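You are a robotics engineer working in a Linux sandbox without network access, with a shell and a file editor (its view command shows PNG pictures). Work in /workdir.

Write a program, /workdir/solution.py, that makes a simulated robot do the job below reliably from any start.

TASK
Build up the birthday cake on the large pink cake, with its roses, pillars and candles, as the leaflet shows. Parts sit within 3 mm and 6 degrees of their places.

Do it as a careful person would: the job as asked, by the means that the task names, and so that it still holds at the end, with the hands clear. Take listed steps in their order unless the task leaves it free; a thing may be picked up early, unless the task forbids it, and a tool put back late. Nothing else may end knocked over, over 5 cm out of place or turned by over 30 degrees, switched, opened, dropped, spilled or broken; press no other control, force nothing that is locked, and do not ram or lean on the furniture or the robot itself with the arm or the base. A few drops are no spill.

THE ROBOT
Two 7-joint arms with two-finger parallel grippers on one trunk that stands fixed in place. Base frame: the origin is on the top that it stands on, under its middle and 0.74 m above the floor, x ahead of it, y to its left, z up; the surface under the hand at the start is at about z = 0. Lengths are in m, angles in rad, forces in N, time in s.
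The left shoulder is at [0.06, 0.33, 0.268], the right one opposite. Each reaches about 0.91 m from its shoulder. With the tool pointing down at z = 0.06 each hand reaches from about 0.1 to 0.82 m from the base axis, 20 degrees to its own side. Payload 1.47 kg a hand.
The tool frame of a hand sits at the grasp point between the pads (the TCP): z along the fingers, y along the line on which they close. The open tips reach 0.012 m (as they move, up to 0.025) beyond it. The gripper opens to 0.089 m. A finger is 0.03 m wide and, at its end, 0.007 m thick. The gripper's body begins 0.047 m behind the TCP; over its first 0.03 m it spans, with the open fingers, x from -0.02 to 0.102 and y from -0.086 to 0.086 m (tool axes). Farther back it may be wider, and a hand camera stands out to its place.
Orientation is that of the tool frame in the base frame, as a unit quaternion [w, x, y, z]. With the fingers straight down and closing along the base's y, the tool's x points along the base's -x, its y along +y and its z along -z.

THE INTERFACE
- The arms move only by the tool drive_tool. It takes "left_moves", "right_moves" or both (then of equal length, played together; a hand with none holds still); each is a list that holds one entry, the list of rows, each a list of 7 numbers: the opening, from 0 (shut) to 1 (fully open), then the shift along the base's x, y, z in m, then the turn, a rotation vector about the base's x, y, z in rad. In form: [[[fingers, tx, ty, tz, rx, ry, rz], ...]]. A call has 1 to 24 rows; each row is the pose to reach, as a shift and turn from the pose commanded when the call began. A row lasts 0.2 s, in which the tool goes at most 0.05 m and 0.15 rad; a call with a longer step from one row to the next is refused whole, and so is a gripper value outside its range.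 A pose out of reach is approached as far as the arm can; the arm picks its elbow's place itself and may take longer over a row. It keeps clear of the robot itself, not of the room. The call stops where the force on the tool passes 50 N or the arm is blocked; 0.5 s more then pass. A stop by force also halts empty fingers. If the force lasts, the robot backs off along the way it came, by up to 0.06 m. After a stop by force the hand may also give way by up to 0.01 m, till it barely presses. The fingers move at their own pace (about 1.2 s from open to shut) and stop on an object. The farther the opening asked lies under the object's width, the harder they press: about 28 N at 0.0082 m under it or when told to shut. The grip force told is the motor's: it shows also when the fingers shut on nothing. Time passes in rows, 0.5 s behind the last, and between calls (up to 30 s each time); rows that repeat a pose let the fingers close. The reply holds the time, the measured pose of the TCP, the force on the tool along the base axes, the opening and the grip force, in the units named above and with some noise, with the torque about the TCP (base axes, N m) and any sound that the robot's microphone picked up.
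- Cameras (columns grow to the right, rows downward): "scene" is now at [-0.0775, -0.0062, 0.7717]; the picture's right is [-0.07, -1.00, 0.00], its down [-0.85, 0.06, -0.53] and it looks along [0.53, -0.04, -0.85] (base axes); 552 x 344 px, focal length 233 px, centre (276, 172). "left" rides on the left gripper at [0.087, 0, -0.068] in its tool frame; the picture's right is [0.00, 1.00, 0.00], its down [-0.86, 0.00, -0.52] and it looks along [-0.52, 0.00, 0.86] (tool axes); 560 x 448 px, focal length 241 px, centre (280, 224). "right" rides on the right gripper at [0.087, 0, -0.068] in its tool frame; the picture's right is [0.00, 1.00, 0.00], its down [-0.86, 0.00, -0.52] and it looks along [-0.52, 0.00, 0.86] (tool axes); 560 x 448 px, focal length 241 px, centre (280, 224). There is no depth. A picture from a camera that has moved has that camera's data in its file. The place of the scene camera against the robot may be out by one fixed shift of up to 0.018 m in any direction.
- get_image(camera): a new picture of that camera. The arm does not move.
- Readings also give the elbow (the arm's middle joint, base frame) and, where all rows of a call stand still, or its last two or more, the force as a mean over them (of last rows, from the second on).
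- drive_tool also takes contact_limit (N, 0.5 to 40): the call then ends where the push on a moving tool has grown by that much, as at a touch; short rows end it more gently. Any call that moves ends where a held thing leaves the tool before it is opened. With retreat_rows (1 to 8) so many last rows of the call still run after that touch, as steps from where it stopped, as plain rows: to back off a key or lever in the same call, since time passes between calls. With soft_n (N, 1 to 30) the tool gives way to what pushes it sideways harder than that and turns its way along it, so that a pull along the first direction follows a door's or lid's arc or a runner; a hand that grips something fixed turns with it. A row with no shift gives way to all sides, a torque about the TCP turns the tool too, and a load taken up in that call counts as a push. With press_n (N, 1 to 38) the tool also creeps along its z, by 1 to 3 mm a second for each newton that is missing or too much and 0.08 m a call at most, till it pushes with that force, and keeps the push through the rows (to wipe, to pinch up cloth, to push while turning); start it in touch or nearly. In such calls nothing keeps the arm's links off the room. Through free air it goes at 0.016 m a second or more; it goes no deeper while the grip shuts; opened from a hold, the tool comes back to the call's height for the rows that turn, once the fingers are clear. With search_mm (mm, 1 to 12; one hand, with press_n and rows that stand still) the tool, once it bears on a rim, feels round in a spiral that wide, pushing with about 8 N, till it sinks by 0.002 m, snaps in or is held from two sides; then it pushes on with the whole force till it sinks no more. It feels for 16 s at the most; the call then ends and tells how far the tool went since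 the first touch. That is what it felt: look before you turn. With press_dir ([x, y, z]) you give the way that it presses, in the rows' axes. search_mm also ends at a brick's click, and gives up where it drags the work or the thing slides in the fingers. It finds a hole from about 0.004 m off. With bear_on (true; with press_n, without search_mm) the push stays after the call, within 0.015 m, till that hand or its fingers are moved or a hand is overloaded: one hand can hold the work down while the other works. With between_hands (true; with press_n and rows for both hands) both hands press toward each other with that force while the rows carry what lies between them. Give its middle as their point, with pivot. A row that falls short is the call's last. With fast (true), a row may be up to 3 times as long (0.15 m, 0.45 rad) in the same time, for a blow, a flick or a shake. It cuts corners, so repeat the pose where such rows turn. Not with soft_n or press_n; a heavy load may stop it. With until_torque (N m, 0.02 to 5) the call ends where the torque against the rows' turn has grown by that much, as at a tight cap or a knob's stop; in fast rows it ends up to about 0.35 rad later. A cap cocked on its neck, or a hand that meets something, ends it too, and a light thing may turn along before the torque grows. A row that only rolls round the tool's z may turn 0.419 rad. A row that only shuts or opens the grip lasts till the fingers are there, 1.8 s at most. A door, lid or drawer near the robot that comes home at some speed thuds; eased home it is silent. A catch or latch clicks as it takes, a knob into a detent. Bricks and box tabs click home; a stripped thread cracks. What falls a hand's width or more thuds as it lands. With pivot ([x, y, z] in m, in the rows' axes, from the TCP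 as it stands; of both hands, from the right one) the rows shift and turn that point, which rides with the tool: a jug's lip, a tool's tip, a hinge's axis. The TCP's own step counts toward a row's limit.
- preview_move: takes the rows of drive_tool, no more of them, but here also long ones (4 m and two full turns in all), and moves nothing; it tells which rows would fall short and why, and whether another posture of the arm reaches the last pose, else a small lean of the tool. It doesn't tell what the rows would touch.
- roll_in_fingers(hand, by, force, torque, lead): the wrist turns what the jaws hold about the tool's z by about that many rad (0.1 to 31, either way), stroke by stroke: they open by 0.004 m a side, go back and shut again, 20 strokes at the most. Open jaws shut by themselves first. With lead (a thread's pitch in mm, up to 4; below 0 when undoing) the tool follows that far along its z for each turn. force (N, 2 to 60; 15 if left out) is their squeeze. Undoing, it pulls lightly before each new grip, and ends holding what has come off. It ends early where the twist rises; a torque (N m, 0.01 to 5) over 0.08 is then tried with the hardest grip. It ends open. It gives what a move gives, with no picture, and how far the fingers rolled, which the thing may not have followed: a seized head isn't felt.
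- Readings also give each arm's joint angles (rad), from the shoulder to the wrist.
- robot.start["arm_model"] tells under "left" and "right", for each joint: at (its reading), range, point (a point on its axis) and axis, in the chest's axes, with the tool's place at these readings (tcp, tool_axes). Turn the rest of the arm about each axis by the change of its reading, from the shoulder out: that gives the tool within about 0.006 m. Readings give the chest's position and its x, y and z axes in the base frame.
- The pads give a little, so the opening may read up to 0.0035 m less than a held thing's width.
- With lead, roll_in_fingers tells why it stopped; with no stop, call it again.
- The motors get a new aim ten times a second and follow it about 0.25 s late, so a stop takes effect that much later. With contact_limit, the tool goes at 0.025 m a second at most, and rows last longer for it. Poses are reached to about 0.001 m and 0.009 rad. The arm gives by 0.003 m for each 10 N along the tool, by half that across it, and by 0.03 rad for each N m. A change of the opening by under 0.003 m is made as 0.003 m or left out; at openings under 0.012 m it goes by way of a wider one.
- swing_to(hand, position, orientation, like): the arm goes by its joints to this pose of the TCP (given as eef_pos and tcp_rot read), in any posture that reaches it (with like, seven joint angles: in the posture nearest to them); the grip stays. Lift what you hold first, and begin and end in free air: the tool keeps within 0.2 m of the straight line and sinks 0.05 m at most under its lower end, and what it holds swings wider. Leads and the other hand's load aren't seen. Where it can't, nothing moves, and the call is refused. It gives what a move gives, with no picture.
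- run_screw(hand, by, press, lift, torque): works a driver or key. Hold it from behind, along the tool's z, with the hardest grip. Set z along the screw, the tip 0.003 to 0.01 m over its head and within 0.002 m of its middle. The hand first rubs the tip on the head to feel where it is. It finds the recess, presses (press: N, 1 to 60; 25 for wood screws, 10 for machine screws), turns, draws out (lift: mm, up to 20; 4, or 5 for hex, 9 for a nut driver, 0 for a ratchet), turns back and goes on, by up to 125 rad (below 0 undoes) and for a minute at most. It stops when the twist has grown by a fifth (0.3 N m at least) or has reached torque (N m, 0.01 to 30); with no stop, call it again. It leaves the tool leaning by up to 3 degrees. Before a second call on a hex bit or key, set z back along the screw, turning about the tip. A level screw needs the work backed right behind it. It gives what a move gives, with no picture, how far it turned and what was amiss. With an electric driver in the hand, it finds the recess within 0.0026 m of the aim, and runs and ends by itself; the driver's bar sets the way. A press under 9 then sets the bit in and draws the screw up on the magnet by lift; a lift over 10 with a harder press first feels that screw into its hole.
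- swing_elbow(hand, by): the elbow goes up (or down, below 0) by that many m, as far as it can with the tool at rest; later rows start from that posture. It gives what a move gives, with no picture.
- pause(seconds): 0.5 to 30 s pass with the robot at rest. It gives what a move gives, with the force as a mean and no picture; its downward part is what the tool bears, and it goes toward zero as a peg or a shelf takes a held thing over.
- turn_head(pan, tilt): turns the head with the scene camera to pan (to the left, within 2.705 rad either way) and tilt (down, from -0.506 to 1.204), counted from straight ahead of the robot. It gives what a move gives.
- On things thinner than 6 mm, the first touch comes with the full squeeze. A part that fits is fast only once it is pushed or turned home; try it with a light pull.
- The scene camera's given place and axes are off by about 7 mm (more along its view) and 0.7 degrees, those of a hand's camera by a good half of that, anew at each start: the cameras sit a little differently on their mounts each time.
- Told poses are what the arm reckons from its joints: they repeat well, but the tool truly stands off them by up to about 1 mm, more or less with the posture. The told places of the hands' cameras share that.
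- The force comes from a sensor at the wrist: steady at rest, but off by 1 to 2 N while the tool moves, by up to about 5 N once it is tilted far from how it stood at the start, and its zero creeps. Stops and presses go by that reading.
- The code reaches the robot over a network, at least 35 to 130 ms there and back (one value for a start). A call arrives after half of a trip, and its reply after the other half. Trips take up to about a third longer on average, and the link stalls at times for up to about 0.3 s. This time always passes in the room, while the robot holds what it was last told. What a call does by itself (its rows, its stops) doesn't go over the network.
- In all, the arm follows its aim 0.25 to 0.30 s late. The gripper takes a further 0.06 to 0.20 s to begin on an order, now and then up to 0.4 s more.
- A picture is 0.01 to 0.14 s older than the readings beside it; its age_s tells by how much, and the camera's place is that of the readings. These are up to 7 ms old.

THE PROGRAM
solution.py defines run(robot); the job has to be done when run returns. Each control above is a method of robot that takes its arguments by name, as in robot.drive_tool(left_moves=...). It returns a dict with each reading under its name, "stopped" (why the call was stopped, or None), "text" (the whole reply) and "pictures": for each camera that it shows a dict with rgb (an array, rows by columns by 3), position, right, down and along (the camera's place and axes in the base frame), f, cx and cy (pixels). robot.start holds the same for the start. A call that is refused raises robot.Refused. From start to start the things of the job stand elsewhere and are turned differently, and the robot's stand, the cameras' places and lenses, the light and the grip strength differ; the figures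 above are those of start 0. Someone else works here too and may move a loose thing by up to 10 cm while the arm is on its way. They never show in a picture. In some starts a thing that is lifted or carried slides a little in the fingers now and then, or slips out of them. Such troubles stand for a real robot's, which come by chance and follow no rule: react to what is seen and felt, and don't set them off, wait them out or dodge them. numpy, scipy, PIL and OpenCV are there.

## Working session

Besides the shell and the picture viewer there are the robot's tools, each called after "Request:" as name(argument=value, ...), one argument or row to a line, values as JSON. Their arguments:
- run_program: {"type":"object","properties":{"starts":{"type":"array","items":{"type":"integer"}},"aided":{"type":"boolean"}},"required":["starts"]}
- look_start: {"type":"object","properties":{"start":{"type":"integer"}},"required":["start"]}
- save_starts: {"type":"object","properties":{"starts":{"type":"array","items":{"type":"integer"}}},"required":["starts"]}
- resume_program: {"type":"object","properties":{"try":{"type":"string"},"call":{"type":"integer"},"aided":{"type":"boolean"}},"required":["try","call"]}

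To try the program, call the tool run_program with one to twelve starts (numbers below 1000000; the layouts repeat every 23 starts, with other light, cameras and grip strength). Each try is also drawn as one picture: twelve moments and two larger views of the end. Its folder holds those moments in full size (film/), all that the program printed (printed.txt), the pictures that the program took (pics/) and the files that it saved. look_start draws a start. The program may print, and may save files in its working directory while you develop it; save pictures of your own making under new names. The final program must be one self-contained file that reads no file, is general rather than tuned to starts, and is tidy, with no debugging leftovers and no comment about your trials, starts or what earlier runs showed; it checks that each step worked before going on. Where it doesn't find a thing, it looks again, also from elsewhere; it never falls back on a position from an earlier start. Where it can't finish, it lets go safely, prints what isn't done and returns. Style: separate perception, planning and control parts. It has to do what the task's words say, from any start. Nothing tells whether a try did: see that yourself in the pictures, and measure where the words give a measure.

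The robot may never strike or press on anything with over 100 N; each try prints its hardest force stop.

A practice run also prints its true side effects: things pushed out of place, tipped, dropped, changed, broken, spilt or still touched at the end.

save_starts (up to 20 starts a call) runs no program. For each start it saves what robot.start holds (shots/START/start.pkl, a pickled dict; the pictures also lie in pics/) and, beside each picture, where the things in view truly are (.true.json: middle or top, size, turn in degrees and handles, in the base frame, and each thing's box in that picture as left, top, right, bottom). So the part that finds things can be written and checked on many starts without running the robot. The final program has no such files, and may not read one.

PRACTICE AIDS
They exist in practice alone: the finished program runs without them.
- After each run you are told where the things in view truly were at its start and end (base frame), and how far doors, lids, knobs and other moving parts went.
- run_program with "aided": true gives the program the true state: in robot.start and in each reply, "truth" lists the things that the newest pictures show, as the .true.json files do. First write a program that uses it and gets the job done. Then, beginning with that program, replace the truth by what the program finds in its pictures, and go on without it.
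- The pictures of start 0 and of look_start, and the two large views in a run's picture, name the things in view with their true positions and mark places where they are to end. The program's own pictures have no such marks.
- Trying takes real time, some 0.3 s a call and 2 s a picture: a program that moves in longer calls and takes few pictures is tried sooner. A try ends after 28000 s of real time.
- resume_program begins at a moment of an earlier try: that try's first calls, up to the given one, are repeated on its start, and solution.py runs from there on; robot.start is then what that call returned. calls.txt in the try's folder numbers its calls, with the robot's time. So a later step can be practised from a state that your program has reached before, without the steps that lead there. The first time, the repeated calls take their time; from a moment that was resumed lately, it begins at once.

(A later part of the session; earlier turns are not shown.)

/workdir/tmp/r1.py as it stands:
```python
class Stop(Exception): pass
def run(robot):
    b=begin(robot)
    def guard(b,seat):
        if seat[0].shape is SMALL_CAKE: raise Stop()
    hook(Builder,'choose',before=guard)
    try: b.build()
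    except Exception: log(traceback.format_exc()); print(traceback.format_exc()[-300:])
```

```bash
cd /workdir && wc -l src/*.py tmp/build.sh tmp/dev.py tmp/devlog.py tmp/r1.py && cat src/a_geometry.py src/b_robot.py src/c_world.py
```

```text
   191 src/a_geometry.py
   131 src/b_robot.py
   236 src/c_world.py
   140 src/d_view.py
    72 src/e_scene.py
   108 src/f_cakes.py
   174 src/g_parts.py
    75 src/h_marks.py
   198 src/m_plan.py
   205 src/n_grasp.py
   184 src/r_motion.py
   230 src/s_scout.py
   212 src/t_job.py
     3 tmp/build.sh
    58 tmp/dev.py
    29 tmp/devlog.py
     8 tmp/r1.py
  2254 total
"""Builds the two-tier birthday cake that the leaflet shows.

The order is the leaflet's: roses, pillars, separator plate, small cake, holders, candles.
The file has five parts: geometry, models, perception, planning and control.
Lengths are in metres and angles in radians. A pose is a 4 x 4 matrix in the base frame.
"""
import collections
import copy
import functools
import itertools

import cv2
import numpy as np
from scipy import ndimage, optimize
from scipy.spatial.transform import Rotation

# ======================================================================================
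# Geometry
# ======================================================================================

MM = 0.001
UP = np.array([0.0, 0.0, 1.0])


def norm(vectors):
    return np.sqrt(np.einsum('...i,...i', vectors, vectors))


def unit(vectors):
    vectors = np.asarray(vectors, float)
    return vectors / np.maximum(norm(vectors), 1e-12)[..., None]


def wrap(angle, period=2 * np.pi):
    return (angle + period / 2) % period - period / 2


def direction(azimuth, elevation=0.0):
    azimuth, elevation = np.broadcast_arrays(azimuth, elevation)
    level = np.cos(elevation)
    return np.stack([level * np.cos(azimuth), level * np.sin(azimuth), np.sin(elevation)], -1)


def azimuth_of(vectors):
    return np.arctan2(vectors[..., 1], vectors[..., 0])


def angle_between(a, b):
    return np.arccos(np.clip(np.sum(unit(a) * unit(b), -1), -1, 1))


def rotation(vectors):
    """Rotation matrices for rotation vectors of any batch shape."""
    vectors = np.array(vectors, float)
    return Rotation.from_rotvec(vectors.reshape(-1, 3)).as_matrix().reshape(vectors.shape + (3,))


def about(axis, angles):
    """Rotation matrices about the x, y or z axis (0, 1 or 2)."""
    angles = np.asarray(angles, float)
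    i, j = (axis + 1) % 3, (axis + 2) % 3
    matrix = np.zeros(angles.shape + (3, 3))
    matrix[..., axis, axis] = 1
    matrix[..., i, i] = matrix[..., j, j] = np.cos(angles)
    matrix[..., j, i] = np.sin(angles)
    matrix[..., i, j] = -matrix[..., j, i]
    return matrix


def rotation_vector(matrix):
    return Rotation.from_matrix(matrix).as_rotvec()


def axes_along(z, x_hint=(0.8, 0.6, 1e-3)):
    """Axes with the given z, and x as near to the hint as it can be."""
    z = unit(z)
    y = unit(np.cross(z, x_hint))
    return np.stack(np.broadcast_arrays(np.cross(y, z), y, z), -1)


def frame(axes=np.eye(3), origin=(0.0, 0.0, 0.0)):
    axes, origin = np.asarray(axes, float), np.asarray(origin, float)
    pose = np.zeros(np.broadcast_shapes(axes.shape[:-2], origin.shape[:-1]) + (4, 4))
    pose[..., :3, :3], pose[..., :3, 3], pose[..., 3, 3] = axes, origin, 1
    return pose


def inverse(pose):
    back = np.swapaxes(pose[..., :3, :3], -1, -2)
    return frame(back, -(back @ pose[..., :3, 3:])[..., 0])


def shifted(pose, shift):
    return frame(pose[..., :3, :3], pose[..., :3, 3] + shift)


def transform(pose, points):
    """Points (m, 3) as placed by each of the poses (..., 4, 4)."""
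    return points @ np.swapaxes(pose[..., :3, :3], -1, -2) + pose[..., None, :3, 3]


def grid(*axes):
    """Every combination of the given values, one to a row."""
    return np.stack(np.meshgrid(*axes, indexing='ij'), -1).reshape(-1, len(axes))


def slab(origin, rays, half):
    """Where rays enter and leave the slab |x| <= half."""
    rays = np.where(np.abs(rays) < 1e-9, 1e-9, rays)
    a, b = (-half - origin) / rays, (half - origin) / rays
    return np.minimum(a, b), np.maximum(a, b)


class Solid:
    """A convex body round the origin of its pose; `reach` is the radius that bounds it."""

    def __init__(self, pose, reach):
        self.pose, self.reach = pose, reach
        self.axes, self.centre = pose[:3, :3], pose[:3, 3]

    def distance(self, points):
        """Signed distance from the surface."""
        excess = self.excess(*np.tensordot(self.axes, points - self.centre, (0, -1)))
        outside = np.sqrt(sum(np.maximum(part, 0) ** 2 for part in excess))
        return outside + np.minimum(functools.reduce(np.maximum, excess), 0)

    def hit(self, origin, rays):
        """How far along each ray the body is met; infinite for a miss."""
        enter, leave = self.span((origin - self.centre) @ self.axes, rays @ self.axes)
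        return np.where((enter < leave) & (enter > 0), enter, np.inf)


class Ball(Solid):
    def __init__(self, centre, radius):
        super().__init__(frame(origin=centre), radius)

    def excess(self, x, y, z):
        return [np.sqrt(x * x + y * y + z * z) - self.reach]

    def span(self, origin, rays):
        middle = -(rays @ origin)
        half = np.sqrt(np.maximum(middle ** 2 - origin @ origin + self.reach ** 2, 0))
        return middle - half, middle + half


class Box(Solid):
    def __init__(self, pose, half):
        self.half = np.array(half, float)
        super().__init__(pose, norm(self.half))

    @classmethod
    def between(cls, a, b, half_x, half_y):
        """A bar from a to b whose first axis lies along x as far as it can."""
        a, b = np.array(a, float), np.array(b, float)
        pose = frame(axes_along(b - a, (1, 0, 0)), (a + b) / 2)
        return cls(pose, (half_x, half_y, norm(b - a) / 2 + min(half_x, half_y)))

    def moved(self, pose):
        return Box(pose @ self.pose, self.half)

    def excess(self, *local):
        return [np.abs(value) - half for value, half in zip(local, self.half)]

    def span(self, origin, rays):
        enter, leave = slab(origin, rays, self.half)
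        return enter.max(-1), leave.min(-1)

    def balls(self):
        """Overlapping balls (x, y, z, radius) that fill the box but for its edges."""
        radius = self.half.min()
        spans = self.half - radius
        centres = grid(*(np.linspace(-s, s, 1 + int(np.ceil(1.25 * s / radius - 0.05))) for s in spans))
        return np.c_[transform(self.pose, centres), np.full(len(centres), radius)]


class Cylinder(Solid):
    def __init__(self, start, axis, length, radius):
        self.half, self.radius = length / 2, radius
        super().__init__(frame(axes_along(axis), start + unit(axis) * self.half), np.hypot(self.half, radius))

    def excess(self, x, y, z):
        return [np.sqrt(x * x + y * y) - self.radius, np.abs(z) - self.half]

    def span(self, origin, rays):
        square = np.maximum(norm(rays[..., :2]) ** 2, 1e-12)
        middle = -(rays[..., :2] @ origin[:2]) / square
        half = np.sqrt(np.maximum(middle ** 2 - (origin[:2] @ origin[:2] - self.radius ** 2) / square, 0))
        enter, leave = slab(origin[2], rays[..., 2], self.half)
        return np.maximum(enter, middle - half), np.minimum(leave, middle + half)


# ======================================================================================
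# Models: the robot
# ======================================================================================

HANDS = ('left', 'right')
OTHER = {'left': 'right', 'right': 'left'}
WIDEST = 89 * MM
PAD_HALF_WIDTH, PAD_LENGTH = 15 * MM, 38 * MM
MOUNT = frame(np.array([[0, 1, 0], [-0.8558, 0, -0.5173], [-0.5173, 0, 0.8558]]).T, (0.087, 0, -0.068))
HEAD_POST = [Cylinder(np.zeros(3), UP, 0.2, 0.06), Box(frame(origin=(0.02, 0, 0.13)), (0.09, 0.035, 0.07)),
             Cylinder(np.array([-0.05, 0, 0.15]), UP, 0.75, 0.075)]


def finger_reach(opening):
    """How far the finger tips stand beyond the tool's origin; they swing on 55 mm links."""
    sideways = 35.5 * MM - (WIDEST - opening) / 2
    return np.sqrt((55 * MM) ** 2 - sideways ** 2) - 30 * MM


def hand_boxes(opening):
    """The hand in the tool frame, as two lists of boxes: the fingers and the rest."""
    gap, tip = opening / 2 / MM, finger_reach(opening) / MM
    knuckle = np.array([46, -44]) + np.array([32, -21]) * opening / WIDEST

    def block(centre, half, axes=np.eye(3)):
        return Box(frame(axes, np.array(centre) * MM), np.array(half) * MM)

    def link(side, a, b, half_x, half_y):
        ends = [np.array([0, side * y, z]) * MM for y, z in (a, b)]
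        return Box.between(*ends, half_x * MM, half_y * MM)

    fingers, rest = [], []
    for side in (-1, 1):
        fingers += [block((0, side * (gap + 3.5), tip - 19), (15, 3.5, 19)),
                    block((0, side * (gap + 8.5), tip - 27), (9, 4.5, 18))]
        rest += [link(side, (gap + 10, tip - 47), (20, -68), 15, 7),
                 link(side, (gap + 13, tip - 45), knuckle, 9, 9),
                 link(side, knuckle, (35, -85), 9, 9),
                 block((0, side * 47, -165), (10, 10, 10))]
    rest += [block((4.5, 0, -66), (27, 51, 19)), block((0, 0, -112), (37, 50, 37)),
             block((-44, 0, -100), (14, 17, 20)), block((0, 0, -225), (40, 40, 78)),
             block((95, 0, -82), (16, 16, 16), MOUNT[:3, :3]),
             Box.between(np.array([85, 0, -92]) * MM, np.array([38, 0, -124]) * MM, 7 * MM, 7 * MM)]
    return fingers, rest


@functools.lru_cache(64)
def hand_balls(opening):
    """The hand as balls (x, y, z, radius) in the tool frame; all but the fingers get some slack."""
    fingers, rest = hand_boxes(opening)
    corners = grid([-14 * MM, 14 * MM], np.outer([-1, 1], opening / 2 + np.array([1, 6]) * MM).ravel(),
                   [finger_reach(opening) - 1 * MM], [1 * MM])
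    return np.vstack([corners] + [box.balls() for box in fingers] + [box.balls() + [0, 0, 0, 3 * MM] for box in rest])


class Arm:
    """Kinematics of one arm, from the model in the start reading."""

    LIMIT_MARGIN = np.array([0.3, 0.15, 0.3, 0.15, 0.35, 0.12, 0.4])
    COLUMN = [(0, 0.11), (0.08, 0.07), (0.14, 0.07), (0.2, 0.07), (0.26, 0.075)]
    BALL_RADII = np.array([80, 80, 80, 100, 85, 70, 62, 62, 70, 58, 58, 58]) * MM

    def __init__(self, start, hand):
        model = start['arm_model'][hand]
        chest = frame(np.array(start['chest axes']).T, start['chest position'])
        self.low, self.high = np.array(model['range']).T
        self.points = transform(chest, np.array(model['point']))
        self.axes = unit(np.array(model['axis']) @ chest[:3, :3].T)
        tool_axes = rotation(rotation_vector(np.array(model['tool_axes']).T))
        self.tool = chest @ frame(tool_axes, model['tcp'])
        self.tool, self.points, self.axes = (x[0] for x in self.forward(-np.array([model['at']])))
        self.shoulder = self.points[1]
        self.column = np.array([[*(self.shoulder - UP * drop), radius] for drop, radius in self.COLUMN])
        self.signs = np.sign(self.axes[range(7), [2, 1, 2, 1, 2, 1, 2]])

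    def forward(self, joints):
        """Tool poses, and a point on and the direction of each joint's axis, for joints (n, 7)."""
        turns = rotation(joints[:, :, None] * self.axes)
        axes, shift = np.tile(np.eye(3), (len(joints), 1, 1)), np.zeros((len(joints), 3))
        points, directions = [], []
        for j in range(7):
            points.append(axes @ self.points[j] + shift)
            directions.append(axes @ self.axes[j])
            axes = axes @ turns[:, j]
            shift = points[-1] - axes @ self.points[j]
        return frame(axes, shift) @ self.tool, np.stack(points, 1), np.stack(directions, 1)

    def postures(self, poses):
        """Elbow-up joints (..., 2, 7) for both wrist branches, and whether each is usable."""
        upper, fore, wrist = np.diff(self.points[[1, 3, 4, 6]], axis=0)
        motion = (poses @ inverse(self.tool))[..., None, :, :]
        turned = motion[..., :3, :3]
        flange = turned @ self.points[6] + motion[..., :3, 3] - self.shoulder
        branch = np.array([1.0, -1.0])
        centre = (flange - turned[..., 2] * wrist[2]) * np.ones((2, 1))
        for _ in range(9):
            span, swivel = norm(centre), azimuth_of(centre)
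            slope = np.arctan2(norm(centre[..., :2]), centre[..., 2])
            spread = (upper @ upper - fore @ fore) / span
            cosines = (span + spread) / 2 / norm(upper), (span - spread) / 2 / norm(fore)
            lean = slope - np.arccos(np.clip(cosines[0], -1, 1)) - np.arctan2(upper[0], upper[2])
            bend = slope + np.arccos(np.clip(cosines[1], -1, 1)) - np.arctan2(fore[0], fore[2])
            forearm = about(2, swivel) @ about(1, bend)
            rest = np.swapaxes(forearm, -1, -2) @ turned
            twist = np.arctan2(branch * rest[..., 1, 2], branch * rest[..., 0, 2])
            nod = branch * np.arccos(np.clip(rest[..., 2, 2], -1, 1))
            previous, centre = centre, flange - forearm @ about(2, twist) @ about(1, nod) @ wrist
        roll = np.arctan2(branch * rest[..., 2, 1], -branch * rest[..., 2, 0])
        joints = np.stack([swivel, lean, 0 * lean, bend - lean, twist, nod, roll], -1) * self.signs
        usable = (norm(centre - previous) < 2 * MM) & (np.maximum(*np.abs(cosines)) < 0.992)
        within = (joints > self.low + self.LIMIT_MARGIN) & (joints < self.high - self.LIMIT_MARGIN)
        return joints, usable & within.all(-1)

    def balls(self, joints, hand):
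        """Centres (n, m, 3) and radii (m) of balls that cover the arm and the hand's balls."""
        tools, points, axes = self.forward(joints)
        shoulder, upper_end, elbow, wrist, flange = (points[:, j] for j in (1, 2, 3, 4, 6))
        along = axes[:, 4] * np.sign(np.sum(axes[:, 4] * (wrist - elbow), -1))[:, None]
        centres = [shoulder + (upper_end - shoulder) * share for share in (0.35, 0.6, 0.85)]
        centres += [elbow] + [wrist - along * back for back in (0.33, 0.26, 0.19, 0.12, 0.05)]
        centres += [wrist - axes[:, 5] * 0.04, wrist + axes[:, 5] * 0.04, (2 * wrist + flange) / 3]
        centres = np.concatenate([np.stack(centres, 1), transform(tools, hand[:, :3])], 1)
        return centres, np.r_[self.BALL_RADII, hand[:, 3]]

    def solids(self, joints, tool, opening):
        """The arm and its hand as solids, to tell what they hide."""
        centres, radii = self.balls(joints[None], np.zeros((0, 4)))
        balls = np.vstack([self.column, np.c_[centres[0], radii]])
        return [Ball(ball[:3], ball[3]) for ball in balls] + [box.moved(tool) for box in sum(hand_boxes(opening), [])]


# ======================================================================================
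# Models: the things of the job
# ======================================================================================

class Shape:
    """A body of revolution. Its frame lies in the middle of its top, with z down its axis.

    The profile lists (depth, radius, colour of the surface that follows), and the holes in
    its top are (x, y, radius), all in millimetres. A part is pinched at one of the depths in
    `grips`, and its lowest end goes into its seat by the length `entry`.
    """

    def __init__(self, name, profile, holes=(), grips=(), entry=0):
        self.name, self.grips, self.entry = name, np.array(grips) * MM, entry * MM
        self.depths, self.radii = np.array([row[:2] for row in profile], float).T * MM
        self.colours = [row[2] for row in profile]
        self.length, self.radius = self.depths[-1], self.radii.max()
        levels = np.linspace(0, self.length, 100)
        self.middle = np.average(levels, weights=self.radius_at(levels) ** 2)
        holes = np.array(holes, float).reshape(-1, 3) * MM
        self.holes, self.bores = holes * [1, 1, 0], holes[:, 2]

    def radius_at(self, depths):
        return np.interp(depths, self.depths, self.radii, 0, 0)

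    def balls(self, pose):
        """Balls (x, y, z, radius) that roughly fill the body at a pose."""
        found = []
        for start, end, radius, _ in self.sections():
            size = min(radius, 9 * MM)
            across = np.linspace(size - radius, radius - size, int(np.ceil(radius / size * 1.5 - 0.5)))
            centres = grid(across, across, np.linspace(start, end, 2 + int((end - start) / size)))
            centres = centres[norm(centres[:, :2]) < radius - size / 2]
            found.append(np.c_[transform(pose, centres), np.full(len(centres), size)])
        return np.vstack(found)

    def sections(self):
        """Cylinders (from, to, radius, colour) that cover the body."""
        found = []
        for i in np.flatnonzero(np.diff(self.depths) > 0):
            start, end, radius = self.depths[i], self.depths[i + 1], self.radii[i:i + 2].max()
            if found and abs(found[-1][2] - radius) < 1.3 * MM:
                start, radius = found[-1][0], max(radius, found.pop()[2])
            found.append((start, end, radius, self.colours[i]))
        return found


def rose(colour):
    head = [(0, 2.5), (1, 5), (3.2, 7.7), (6.6, 10.4), (14, 10.4), (17, 8.2)]
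    stem = [(17, 2.9), (34, 2.9), (37, 1.7)]
    return Shape(colour + ' rose', [(*row, colour) for row in head] + [(*row, 'dull') for row in stem],
                 grips=[10, 29], entry=20)


def plain(colour, *profile):
    return [(*row, colour) for row in profile]


def ring_of_holes(count, radius, first, bore):
    return [(*(radius * direction(np.radians(first + 360 * i / count)))[:2], bore) for i in range(count)]


ROSES = {colour: rose(colour) for colour in ('red', 'yellow')}
PILLAR = Shape('pillar', plain('white', (0, 11.3), (5, 11.3), (12, 8.6), (45, 8.6), (46, 11.3), (50, 11.3),
                               (50, 4.8), (66, 4.8), (72, 1.8)), grips=[3, 22, 33, 48, 61], entry=22)
HOLDER = Shape('holder', plain('gold', (0, 8.3), (14.5, 7.7), (15, 3), (31, 3), (33, 2)), grips=[7, 26], entry=18)
CANDLE = Shape('candle', plain('blue', (0, 2.5), (4, 4.5), (55, 4.5), (57, 3.5)), grips=[14, 24], entry=12)
PLATE = Shape('plate', plain('white', (0, 3), (3, 6), (25, 6), (25, 55.5), (30, 55.5)), grips=[9, 14], entry=9)
FOOT = Shape('foot', plain('white', (0, 5), (5, 4.6), (9, 2.5)))
BIG_CAKE = Shape('large cake', plain('pink', (0, 97), (73, 97)) + plain('gold', (73, 115), (77, 115)),
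                 ring_of_holes(6, 75, 0, 3.7) + ring_of_holes(4, 40, 45, 5.6))
SMALL_CAKE = Shape('small cake', plain('white', (0, 53), (51, 53)) + plain('gold', (51, 72), (55, 72)),
                   ring_of_holes(4, 30, 45, 3.7))

# The grey board, seen from below. Its racks are (x of each hole, y, height above the table, bore).
MAT_HALF = np.array([0.42, 0.15, 0.005])
MAT_TOP = 2 * MAT_HALF[2]
RACKS = [(range(-375, -264, 55), 110, 32, 3.7), (range(-375, -264, 55), 50, 32, 3.7),
         (range(-365, -199, 55), -110, 34, 5.6), (range(170, 306, 45), 55, 30, 3.7),
         (range(215, 366, 50), 115, 22, 5.0)]
BOARD = Shape('board', plain('grey', (0, 1), (32, 1)), [(x, y, bore) for xs, y, _, bore in RACKS[:4] for x in xs])
STAND_PLACE, STAND_RADIUS, STAND_TOP = np.array([0.29, -0.06, 0]), 36 * MM, 38 * MM

# The leaflet: a sheet on a stand. It leans back by the first angle, or by the second if it lies on its back.
SHEET_HALF = np.array([0, 0.21, 0.1485])
SHEET_LEANS = np.radians([26.8, 50.7])

FEET = BIG_CAKE.holes[6:] + UP * PLATE.length
PLATFORMS = ('board', BIG_CAKE.name, PLATE.name, SMALL_CAKE.name)


def upright(origin, yaw=0.0):
    """The pose of a shape that stands with its top at the origin."""
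    return frame(about(2, yaw) @ about(0, np.pi), origin)


class Obstacle:
    """Anything that the arms keep clear of."""

    def __init__(self, name, solids, colour=None):
        self.name, self.colour = name, colour
        self.fill(solids)

    def solids_of(self, *colours):
        return self.solids if self.colour in colours else []

    def fill(self, solids):
        self.solids = solids
        self.centre = np.mean([solid.centre for solid in solids], 0)
        self.reach = max(norm(solid.centre - self.centre) + solid.reach for solid in solids)
        self.summit = max(99 - solid.distance(solid.centre * [1, 1, 0] + 99 * UP) for solid in solids)

    def distance(self, points):
        return np.min([solid.distance(points) for solid in self.solids], 0)


class Thing(Obstacle):
    """A thing of the job, with its shape and its pose."""

    def __init__(self, shape, pose):
        self.name, self.shape = shape.name, shape
        self.place(pose)

    def place(self, pose):
        self.pose, self.top, self.axis = pose, pose[:3, 3], pose[:3, 2]
        self.middle = self.point(self.shape.middle)
        self.fill([Cylinder(self.point(a), self.axis, b - a, r) for a, b, r, _ in self.shape.sections()])

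    def point(self, depth):
        return self.top + self.axis * depth

    def solids_of(self, *colours):
        return [solid for solid, section in zip(self.solids, self.shape.sections()) if section[3] in colours]

    def holes(self):
        return transform(self.pose, self.shape.holes)


class Seat:
    """The place of a part: its top lies `height` above the top of the host, over one of its holes or its middle."""

    def __init__(self, shape, host, hole, height):
        self.shape, self.host, self.hole, self.part = shape, host, hole, None
        self.place = frame(origin=(0 if hole is None else host.shape.holes[hole]) - UP * height * MM)

    @property
    def pose(self):
        return self.host.pose @ self.place

    @property
    def mouth(self):
        """Where the part's lowest end goes in."""
        return self.pose[:3, 3] - UP * (self.shape.length - self.shape.entry * (self.shape is not PLATE))


def seats_of(cake, small):
    """The seats of all parts, in the leaflet's steps."""
    return [[Seat(ROSES[('red', 'yellow')[hole % 2]], cake, hole, 17) for hole in range(6)],
            [Seat(PILLAR, cake, hole, 50) for hole in range(6, 10)],
            [Seat(PLATE, cake, None, 80)],
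            [Seat(SMALL_CAKE, cake, None, 110)],
            [Seat(HOLDER, small, hole, 15) for hole in range(4)],
            [Seat(CANDLE, small, hole, 60) for hole in range(4)]]


def board_at(pose):
    """The board with its racks and the small cake's stand."""
    table = BOARD.length
    blocks = [((0, 0, table - MAT_HALF[2]), MAT_HALF)]
    for xs, y, height, _ in RACKS:
        blocks.append((np.array([np.mean(xs), y, table / MM - height / 2]) * MM,
                       np.array([np.ptp(xs) / 2 + 18, 14.5, height / 2]) * MM))
    foot = transform(pose, STAND_PLACE[None])[0] * [1, 1, 0]
    solids = [Box(pose @ frame(origin=centre), half) for centre, half in blocks]
    return Obstacle('board', solids + [Cylinder(foot, UP, STAND_TOP, STAND_RADIUS)])


def leaflet_at(sheet):
    """The leaflet with the stand behind it; the sheet's pose lies in its middle, with x the way it faces."""
    ridge = transform(sheet, SHEET_HALF[None] * [0, 0, 1])[0]
    back = -unit(sheet[:3, 0] * [1, 1, 0])
    heel = ridge * [1, 1, 0] + back * 0.06
    rear = frame(axes_along(ridge - heel, back), (ridge + heel) / 2)
    return Obstacle('leaflet', [Box(sheet @ frame(origin=(-3 * MM, 0, 0)), SHEET_HALF + 4 * MM),
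                                Box(rear @ frame(origin=(-0.03, 0, -0.02)), (0.03, 0.17, ridge[2] / 2 - 0.02)),
                                Box(frame(axes_along(UP, back), heel - back * 0.09), (0.095, 0.21, 6 * MM))], 'white')


def level_under(points, platforms):
    """The height of the highest platform over or under each point; the table is at 0."""
    level = np.zeros(points.shape[:-1])
    for solid in platforms:
        within = solid.distance(points * [1, 1, 0] + solid.centre * UP) < 0
        level = np.maximum(level, within * (solid.centre[2] + np.ravel(solid.half)[-1]))
    return level


class World:
    """What is known to stand on the table."""

    ROOM = 30 * MM

    def __init__(self):
        self.items = [Obstacle('head post', HEAD_POST)]
        self.floor = 0.27

    def add(self, item):
        self.items.append(item)
        return item

    def things(self):
        return [item for item in self.items if isinstance(item, Thing)]

    def solids(self, ignore=()):
        return [solid for item in self.items if item not in ignore for solid in item.solids]

    def platforms(self, spot, radius):
        """The level-topped solids near a spot on which a part could rest; the mat comes first."""
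        large = [solid for item in self.items if item.name in PLATFORMS for solid in item.solids]
        return large[:1] + [solid for solid in large[1:] if solid.distance(spot) < radius]

    def clearance(self, centres, radii, ignore=()):
        """The least gap, up to ROOM, between each set of balls (n, m, 3) and the world."""
        points, radii = centres.reshape(-1, 3), np.broadcast_to(radii, centres.shape[:2]).ravel()
        gaps = np.minimum(points[:, 2] - np.minimum(radii, 0.06) - self.floor, self.ROOM)
        bottoms = points[:, 2] - radii - self.ROOM
        for item in self.items:
            if item in ignore:
                continue
            low = np.flatnonzero(bottoms < item.summit)
            near = low[norm(points[low] - item.centre) < item.reach + self.ROOM + radii[low]]
            if len(near):
                gaps[near] = np.minimum(gaps[near], item.distance(points[near]) - radii[near])
        return gaps.reshape(centres.shape[:2]).min(1)
```

```bash
cd /workdir && cat src/d_view.py src/h_marks.py
```

```text
# ======================================================================================
# Perception: pictures
# ======================================================================================

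def ramp(values, start, end):
    """0 at `start`, 1 at `end`, and linear between them."""
    return np.clip((values - start) / (end - start), 0, 1)


def sample(image, pixels, outside=0.0):
    """The image, read between its pixels at the given (column, row) places."""
    flat = np.asarray(pixels, np.float32).reshape(-1, 2)
    count, width = len(flat), 1024
    flat = np.pad(flat, ((0, -count % width), (0, 0))).reshape(-1, width, 2)
    values = cv2.remap(image, flat, None, cv2.INTER_LINEAR, borderValue=(outside,) * 4)
    return values.reshape((-1,) + image.shape[2:])[:count].reshape(pixels.shape[:-1] + image.shape[2:])


def tints_of(rgb):
    """An image of log brightness, and of red and blue against green as log ratios."""
    logs = np.log(cv2.GaussianBlur(rgb.astype(np.float32), (0, 0), 0.6) + 4)
    return np.dstack([logs[..., 1], logs[..., 0] - logs[..., 1], logs[..., 2] - logs[..., 1]])


class View:
    """One picture with the pose of its camera: x to the right, y down and z along the view."""

    def __init__(self, picture, hand=None):
        self.hand, self.rgb, self.robot = hand, np.asarray(picture['rgb']), []
        self.tints, self.focal = tints_of(self.rgb), float(picture['f'])
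        self.middle = np.array([picture['cx'], picture['cy']]) - 0.5
        self.size = np.array(self.rgb.shape[1::-1])
        axes = np.array([picture[key] for key in ('right', 'down', 'along')], float).T
        self.pose = frame(rotation(rotation_vector(axes)), picture['position'])

    @property
    def eye(self):
        return self.pose[:3, 3]

    def project(self, points):
        """Pixels (column, row) of points; those behind the camera fall far outside."""
        local = (points - self.eye) @ self.pose[:3, :3]
        ahead = local[..., 2:]
        return np.where(ahead > 0.01, self.middle + self.focal * local[..., :2] / np.maximum(ahead, 0.01), -1e4)

    def rays(self, pixels):
        flat = (pixels - self.middle) / self.focal
        return unit(np.concatenate([flat, np.ones_like(flat[..., :1])], -1) @ self.pose[:3, :3].T)

    def on_level(self, pixels, height):
        rays = self.rays(pixels)
        return self.eye + rays * ((height - self.eye[2]) / np.minimum(rays[..., 2], -1e-3))[..., None]

    def shows(self, pixels, margin=0):
        return ((pixels >= margin) & (pixels <= self.size - 1 - margin)).all(-1)

    def depth_of(self, solids):
        """How far each pixel sees before it meets one of the solids, erring on the near side."""
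        columns, rows = (np.arange(0.5, size, 2) for size in self.size)
        rays = self.rays(np.stack(np.meshgrid(columns, rows), -1))
        depth = np.full(rays.shape[:2], 9.0, np.float32)
        for solid in solids:
            local = (solid.centre - self.eye) @ self.pose[:3, :3]
            if local[2] + solid.reach < 0.02:
                continue
            ahead = np.maximum(local[2] + np.array([-1, 1]) * solid.reach, 0.01)[:, None, None]
            corners = self.middle + self.focal * (local[:2] + np.array([[-1], [1]]) * solid.reach) / ahead
            low, high = (np.clip(end / 2, 0, 1e4).astype(int) for end in (corners.min((0, 1)), corners.max((0, 1)) + 3))
            window = np.s_[low[1]:high[1], low[0]:high[0]]
            depth[window] = np.minimum(depth[window], solid.hit(self.eye, rays[window]))
        return cv2.resize(cv2.erode(depth, np.ones((3, 3))), tuple(self.size), interpolation=cv2.INTER_NEAREST)

    def past(self, solids=(), slack=0.0):
        """The same view, knowing that the robot and these solids hide what lies over `slack` behind them."""
        other = copy.copy(self)
        other.screen = self.depth_of([*self.robot, *solids]) + slack
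        return other

    def moved(self, shift):
        other = copy.copy(self)
        other.pose = shifted(self.pose, shift)
        return other

    def blind_to(self, solids):
        """The same view, with nothing seen in front of these solids either."""
        other = copy.copy(self)
        other.screen = np.where(self.depth_of(solids) < np.minimum(self.screen + 0.03, 5), 0, self.screen) if solids else self.screen
        return other

    def sees(self, points, slack=3 * MM):
        """Whether points lie in the picture with nothing known before them."""
        pixels = self.project(points)
        column, row = np.moveaxis(np.clip(np.round(pixels), 0, self.size - 1).astype(int), -1, 0)
        return self.shows(pixels, 2) & (self.screen[row, column] > norm(points - self.eye) - slack)


def likeness(colour, tints):
    """How much tints (..., 3) look like a named colour, from 0 to 1."""
    light, red, blue = np.moveaxis(tints, -1, 0)
    return {
        'red': lambda: ramp(red, 0.55, 0.9) * ramp(blue, -0.7, -0.3),
        'yellow': lambda: ramp(blue, -0.65, -1.05) * ramp(red, 0.6, 0.42),
        'gold': lambda: ramp(red + blue, -0.25, -0.42) * ramp(blue, -0.3, -0.5),
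        'blue': lambda: ramp(blue - red, 0.17, 0.4),
        'white': lambda: ramp(blue, -0.33, -0.22) * ramp(red + blue, 0.1, 0) * ramp(light + 2 * (red - blue), 4.8, 5.3),
        'pink': lambda: ramp(red, 0.04, 0.1) * ramp(blue, -0.13, -0.05) * ramp(light, 4.4, 4.8),
        'grey': lambda: ramp(red - blue, 0.16, 0.06) * ramp(red, 0.09, 0.04) * ramp(np.abs(light - 4.3), 1.2, 0.8),
        'dull': lambda: 0.7 * np.maximum(ramp(red - blue, 0.55, 0.35), ramp(light, 4.7, 4.2)),
        'wood': lambda: ramp(red - blue, 0.3, 0.45) * ramp(red, 0.06, 0.14) * ramp(blue, -0.15, -0.25),
    }[colour]()


def contrast(tints, others):
    """How clearly two colours differ, from 0 to 1."""
    difference = norm((tints - others) * np.array([1, 2, 2], np.float32))
    return difference / (difference + 0.35)


def pooled(views, images, points, doubt=0.3):
    """The mean of the images at the points, over the views that see them; unseen points get 0."""
    total, count = 0, doubt
    for view, image in zip(views, images):
        seen = view.sees(points)
        total, count = total + seen * sample(image, view.project(points)), count + seen
    return total / count


def search(score, start, spread, random, rounds=12, count=80):
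    """Climbs to a peak of a score that takes many rows of values at once; returns the values and their score."""
    middle, scatter, weights = np.array(start, float), np.diag(spread), np.log(count // 5 + 0.5) - np.log1p(range(count // 5))
    weights /= weights.sum()
    for _ in range(rounds):
        steps = random.normal(size=(count // 2, len(middle))) @ scatter.T
        steps = np.vstack([steps, -steps])
        best = steps[np.argsort(-score(middle + steps))[:len(weights)]]
        middle = middle + weights @ best
        scatter = np.linalg.cholesky(0.25 * scatter @ scatter.T + 0.75 * (best.T * weights) @ best)
    return middle, score(middle[None])[0]


# ======================================================================================
# Perception: a part over its seat
# ======================================================================================

class Landmarks:
    """The free holes of a cake and the parts on it; those near the focus count most."""

    def __init__(self, cake, holes, parts, focus):
        self.centres, self.bores, self.parts, self.focus = cake.holes()[holes], cake.shape.bores[holes], parts, focus

    def weight(self, point):
        return 1 / (1 + (norm(point - self.focus) / 0.045) ** 2)

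    def evidence(self, view, motions):
        """How well the view bears out each motion (n, 4, 4) of the cake, and how much of the marks it shows."""
        total, shown = np.zeros(len(motions)), 0.0
        width = max(0.6 * MM, 0.9 * norm(view.eye - self.focus) / view.focal)
        for centre, bore in zip(self.centres, self.bores):
            rings = centre + np.array([bore - width, bore + width])[:, None, None] * circle(24)
            seen = view.sees(transform(motions, rings[1])) * self.weight(centre) / 24
            inner, outer = (sample(view.tints, view.project(transform(motions, ring)))[..., 0] for ring in rings)
            total += (np.sqrt(np.clip(1 - np.exp(inner - outer), 0, 0.6)) * seen).sum(1) - 0.15 * seen.sum(1)
            shown += seen.sum(1).mean()
        for part in self.parts:
            poses, weight = motions @ part.pose, 0.4 * self.weight(part.middle)
            support, seen = outline_of(part.shape).evidence(view, poses[:, :3, 3], poses[:, :3, 2], 1.0)
            total, shown = total + weight * support, shown + weight * seen.mean()
        return total, shown

    def offset(self, view, span=5 * MM):
        """How far, across the line of sight, the marks show from where they should; and the fit (0 to 1)."""
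        across, shift = axes_along(self.focus - view.eye)[:, :2], np.zeros(3)
        for half in (span, 1.2 * MM):
            shifts = shift + grid(*[np.linspace(-half, half, 13)] * 2) @ across.T
            total, shown = self.evidence(view, frame(origin=shifts))
            weights = np.maximum(total - total.max() + 0.08 * abs(total.max()), 0) + 1e-12
            shift = shifts[total.argmax()] if half == span else weights @ shifts / weights.sum()
        return shift, total.max() / (shown + 0.1)


def common_shift(views, offsets, focus):
    """The level shift of a cake that best explains the offsets seen in the views."""
    across = np.vstack([axes_along(focus - view.eye)[:, :2].T for view in views])
    seen = np.sum(across * np.repeat(offsets, 2, 0), 1)
    return np.r_[np.linalg.solve(across[:, :2].T @ across[:, :2] + 0.05 * np.eye(2), across[:, :2].T @ seen), 0]


def fit_held(shape, views, pose, random):
    """The pose of a part that is pinched across its y axis and may have slid, and the fit."""
    fitter = Fitter(shape, views, random)
    slid = fitter.refine(pose, 4 * MM, (0.25, 0.05), 0.02, spread=1.8, rounds=8)[0]
    found = [fitter.refine(start, 1.2 * MM, (0.07, 0.03), 0.01) for start in (pose, slid)]
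    pose, _, fit = max(found, key=lambda entry: entry[1])
    return pose, fit


def height_over_seat(views, seat):
    """How far a part that stands in a seat is from home, and the fit."""
    heights = np.arange(-3 * MM, seat.shape.entry, 0.25 * MM)
    tops = seat.pose[:3, 3] + np.outer(heights, UP)
    total, seen = Fitter(seat.shape, views, None).support(tops, np.tile(-UP, (len(tops), 1)))
    fits = ndimage.gaussian_filter1d(total / (seen + 0.25), 1.5)
    return heights[fits.argmax()], fits.max()


def turn_to_feet(views, plate):
    """The plate's pose, turned about its axis so that its feet lie where they show; and the fit."""
    turns = np.radians(np.arange(-45, 45, 0.5))
    tops = transform(plate @ frame(about(2, turns)), FEET).reshape(-1, 3)
    axes = np.tile(plate[:3, 2], (len(tops), 1))
    total, seen = np.sum([outline_of(FOOT).evidence(view, tops, axes, 1.0) for view in views], 0).reshape(2, -1, 4).sum(2)
    fits = ndimage.gaussian_filter1d(total / (seen + 0.5), 1.5, mode='wrap')
    return plate @ frame(about(2, turns[fits.argmax()])), fits.max() - np.median(fits)
```

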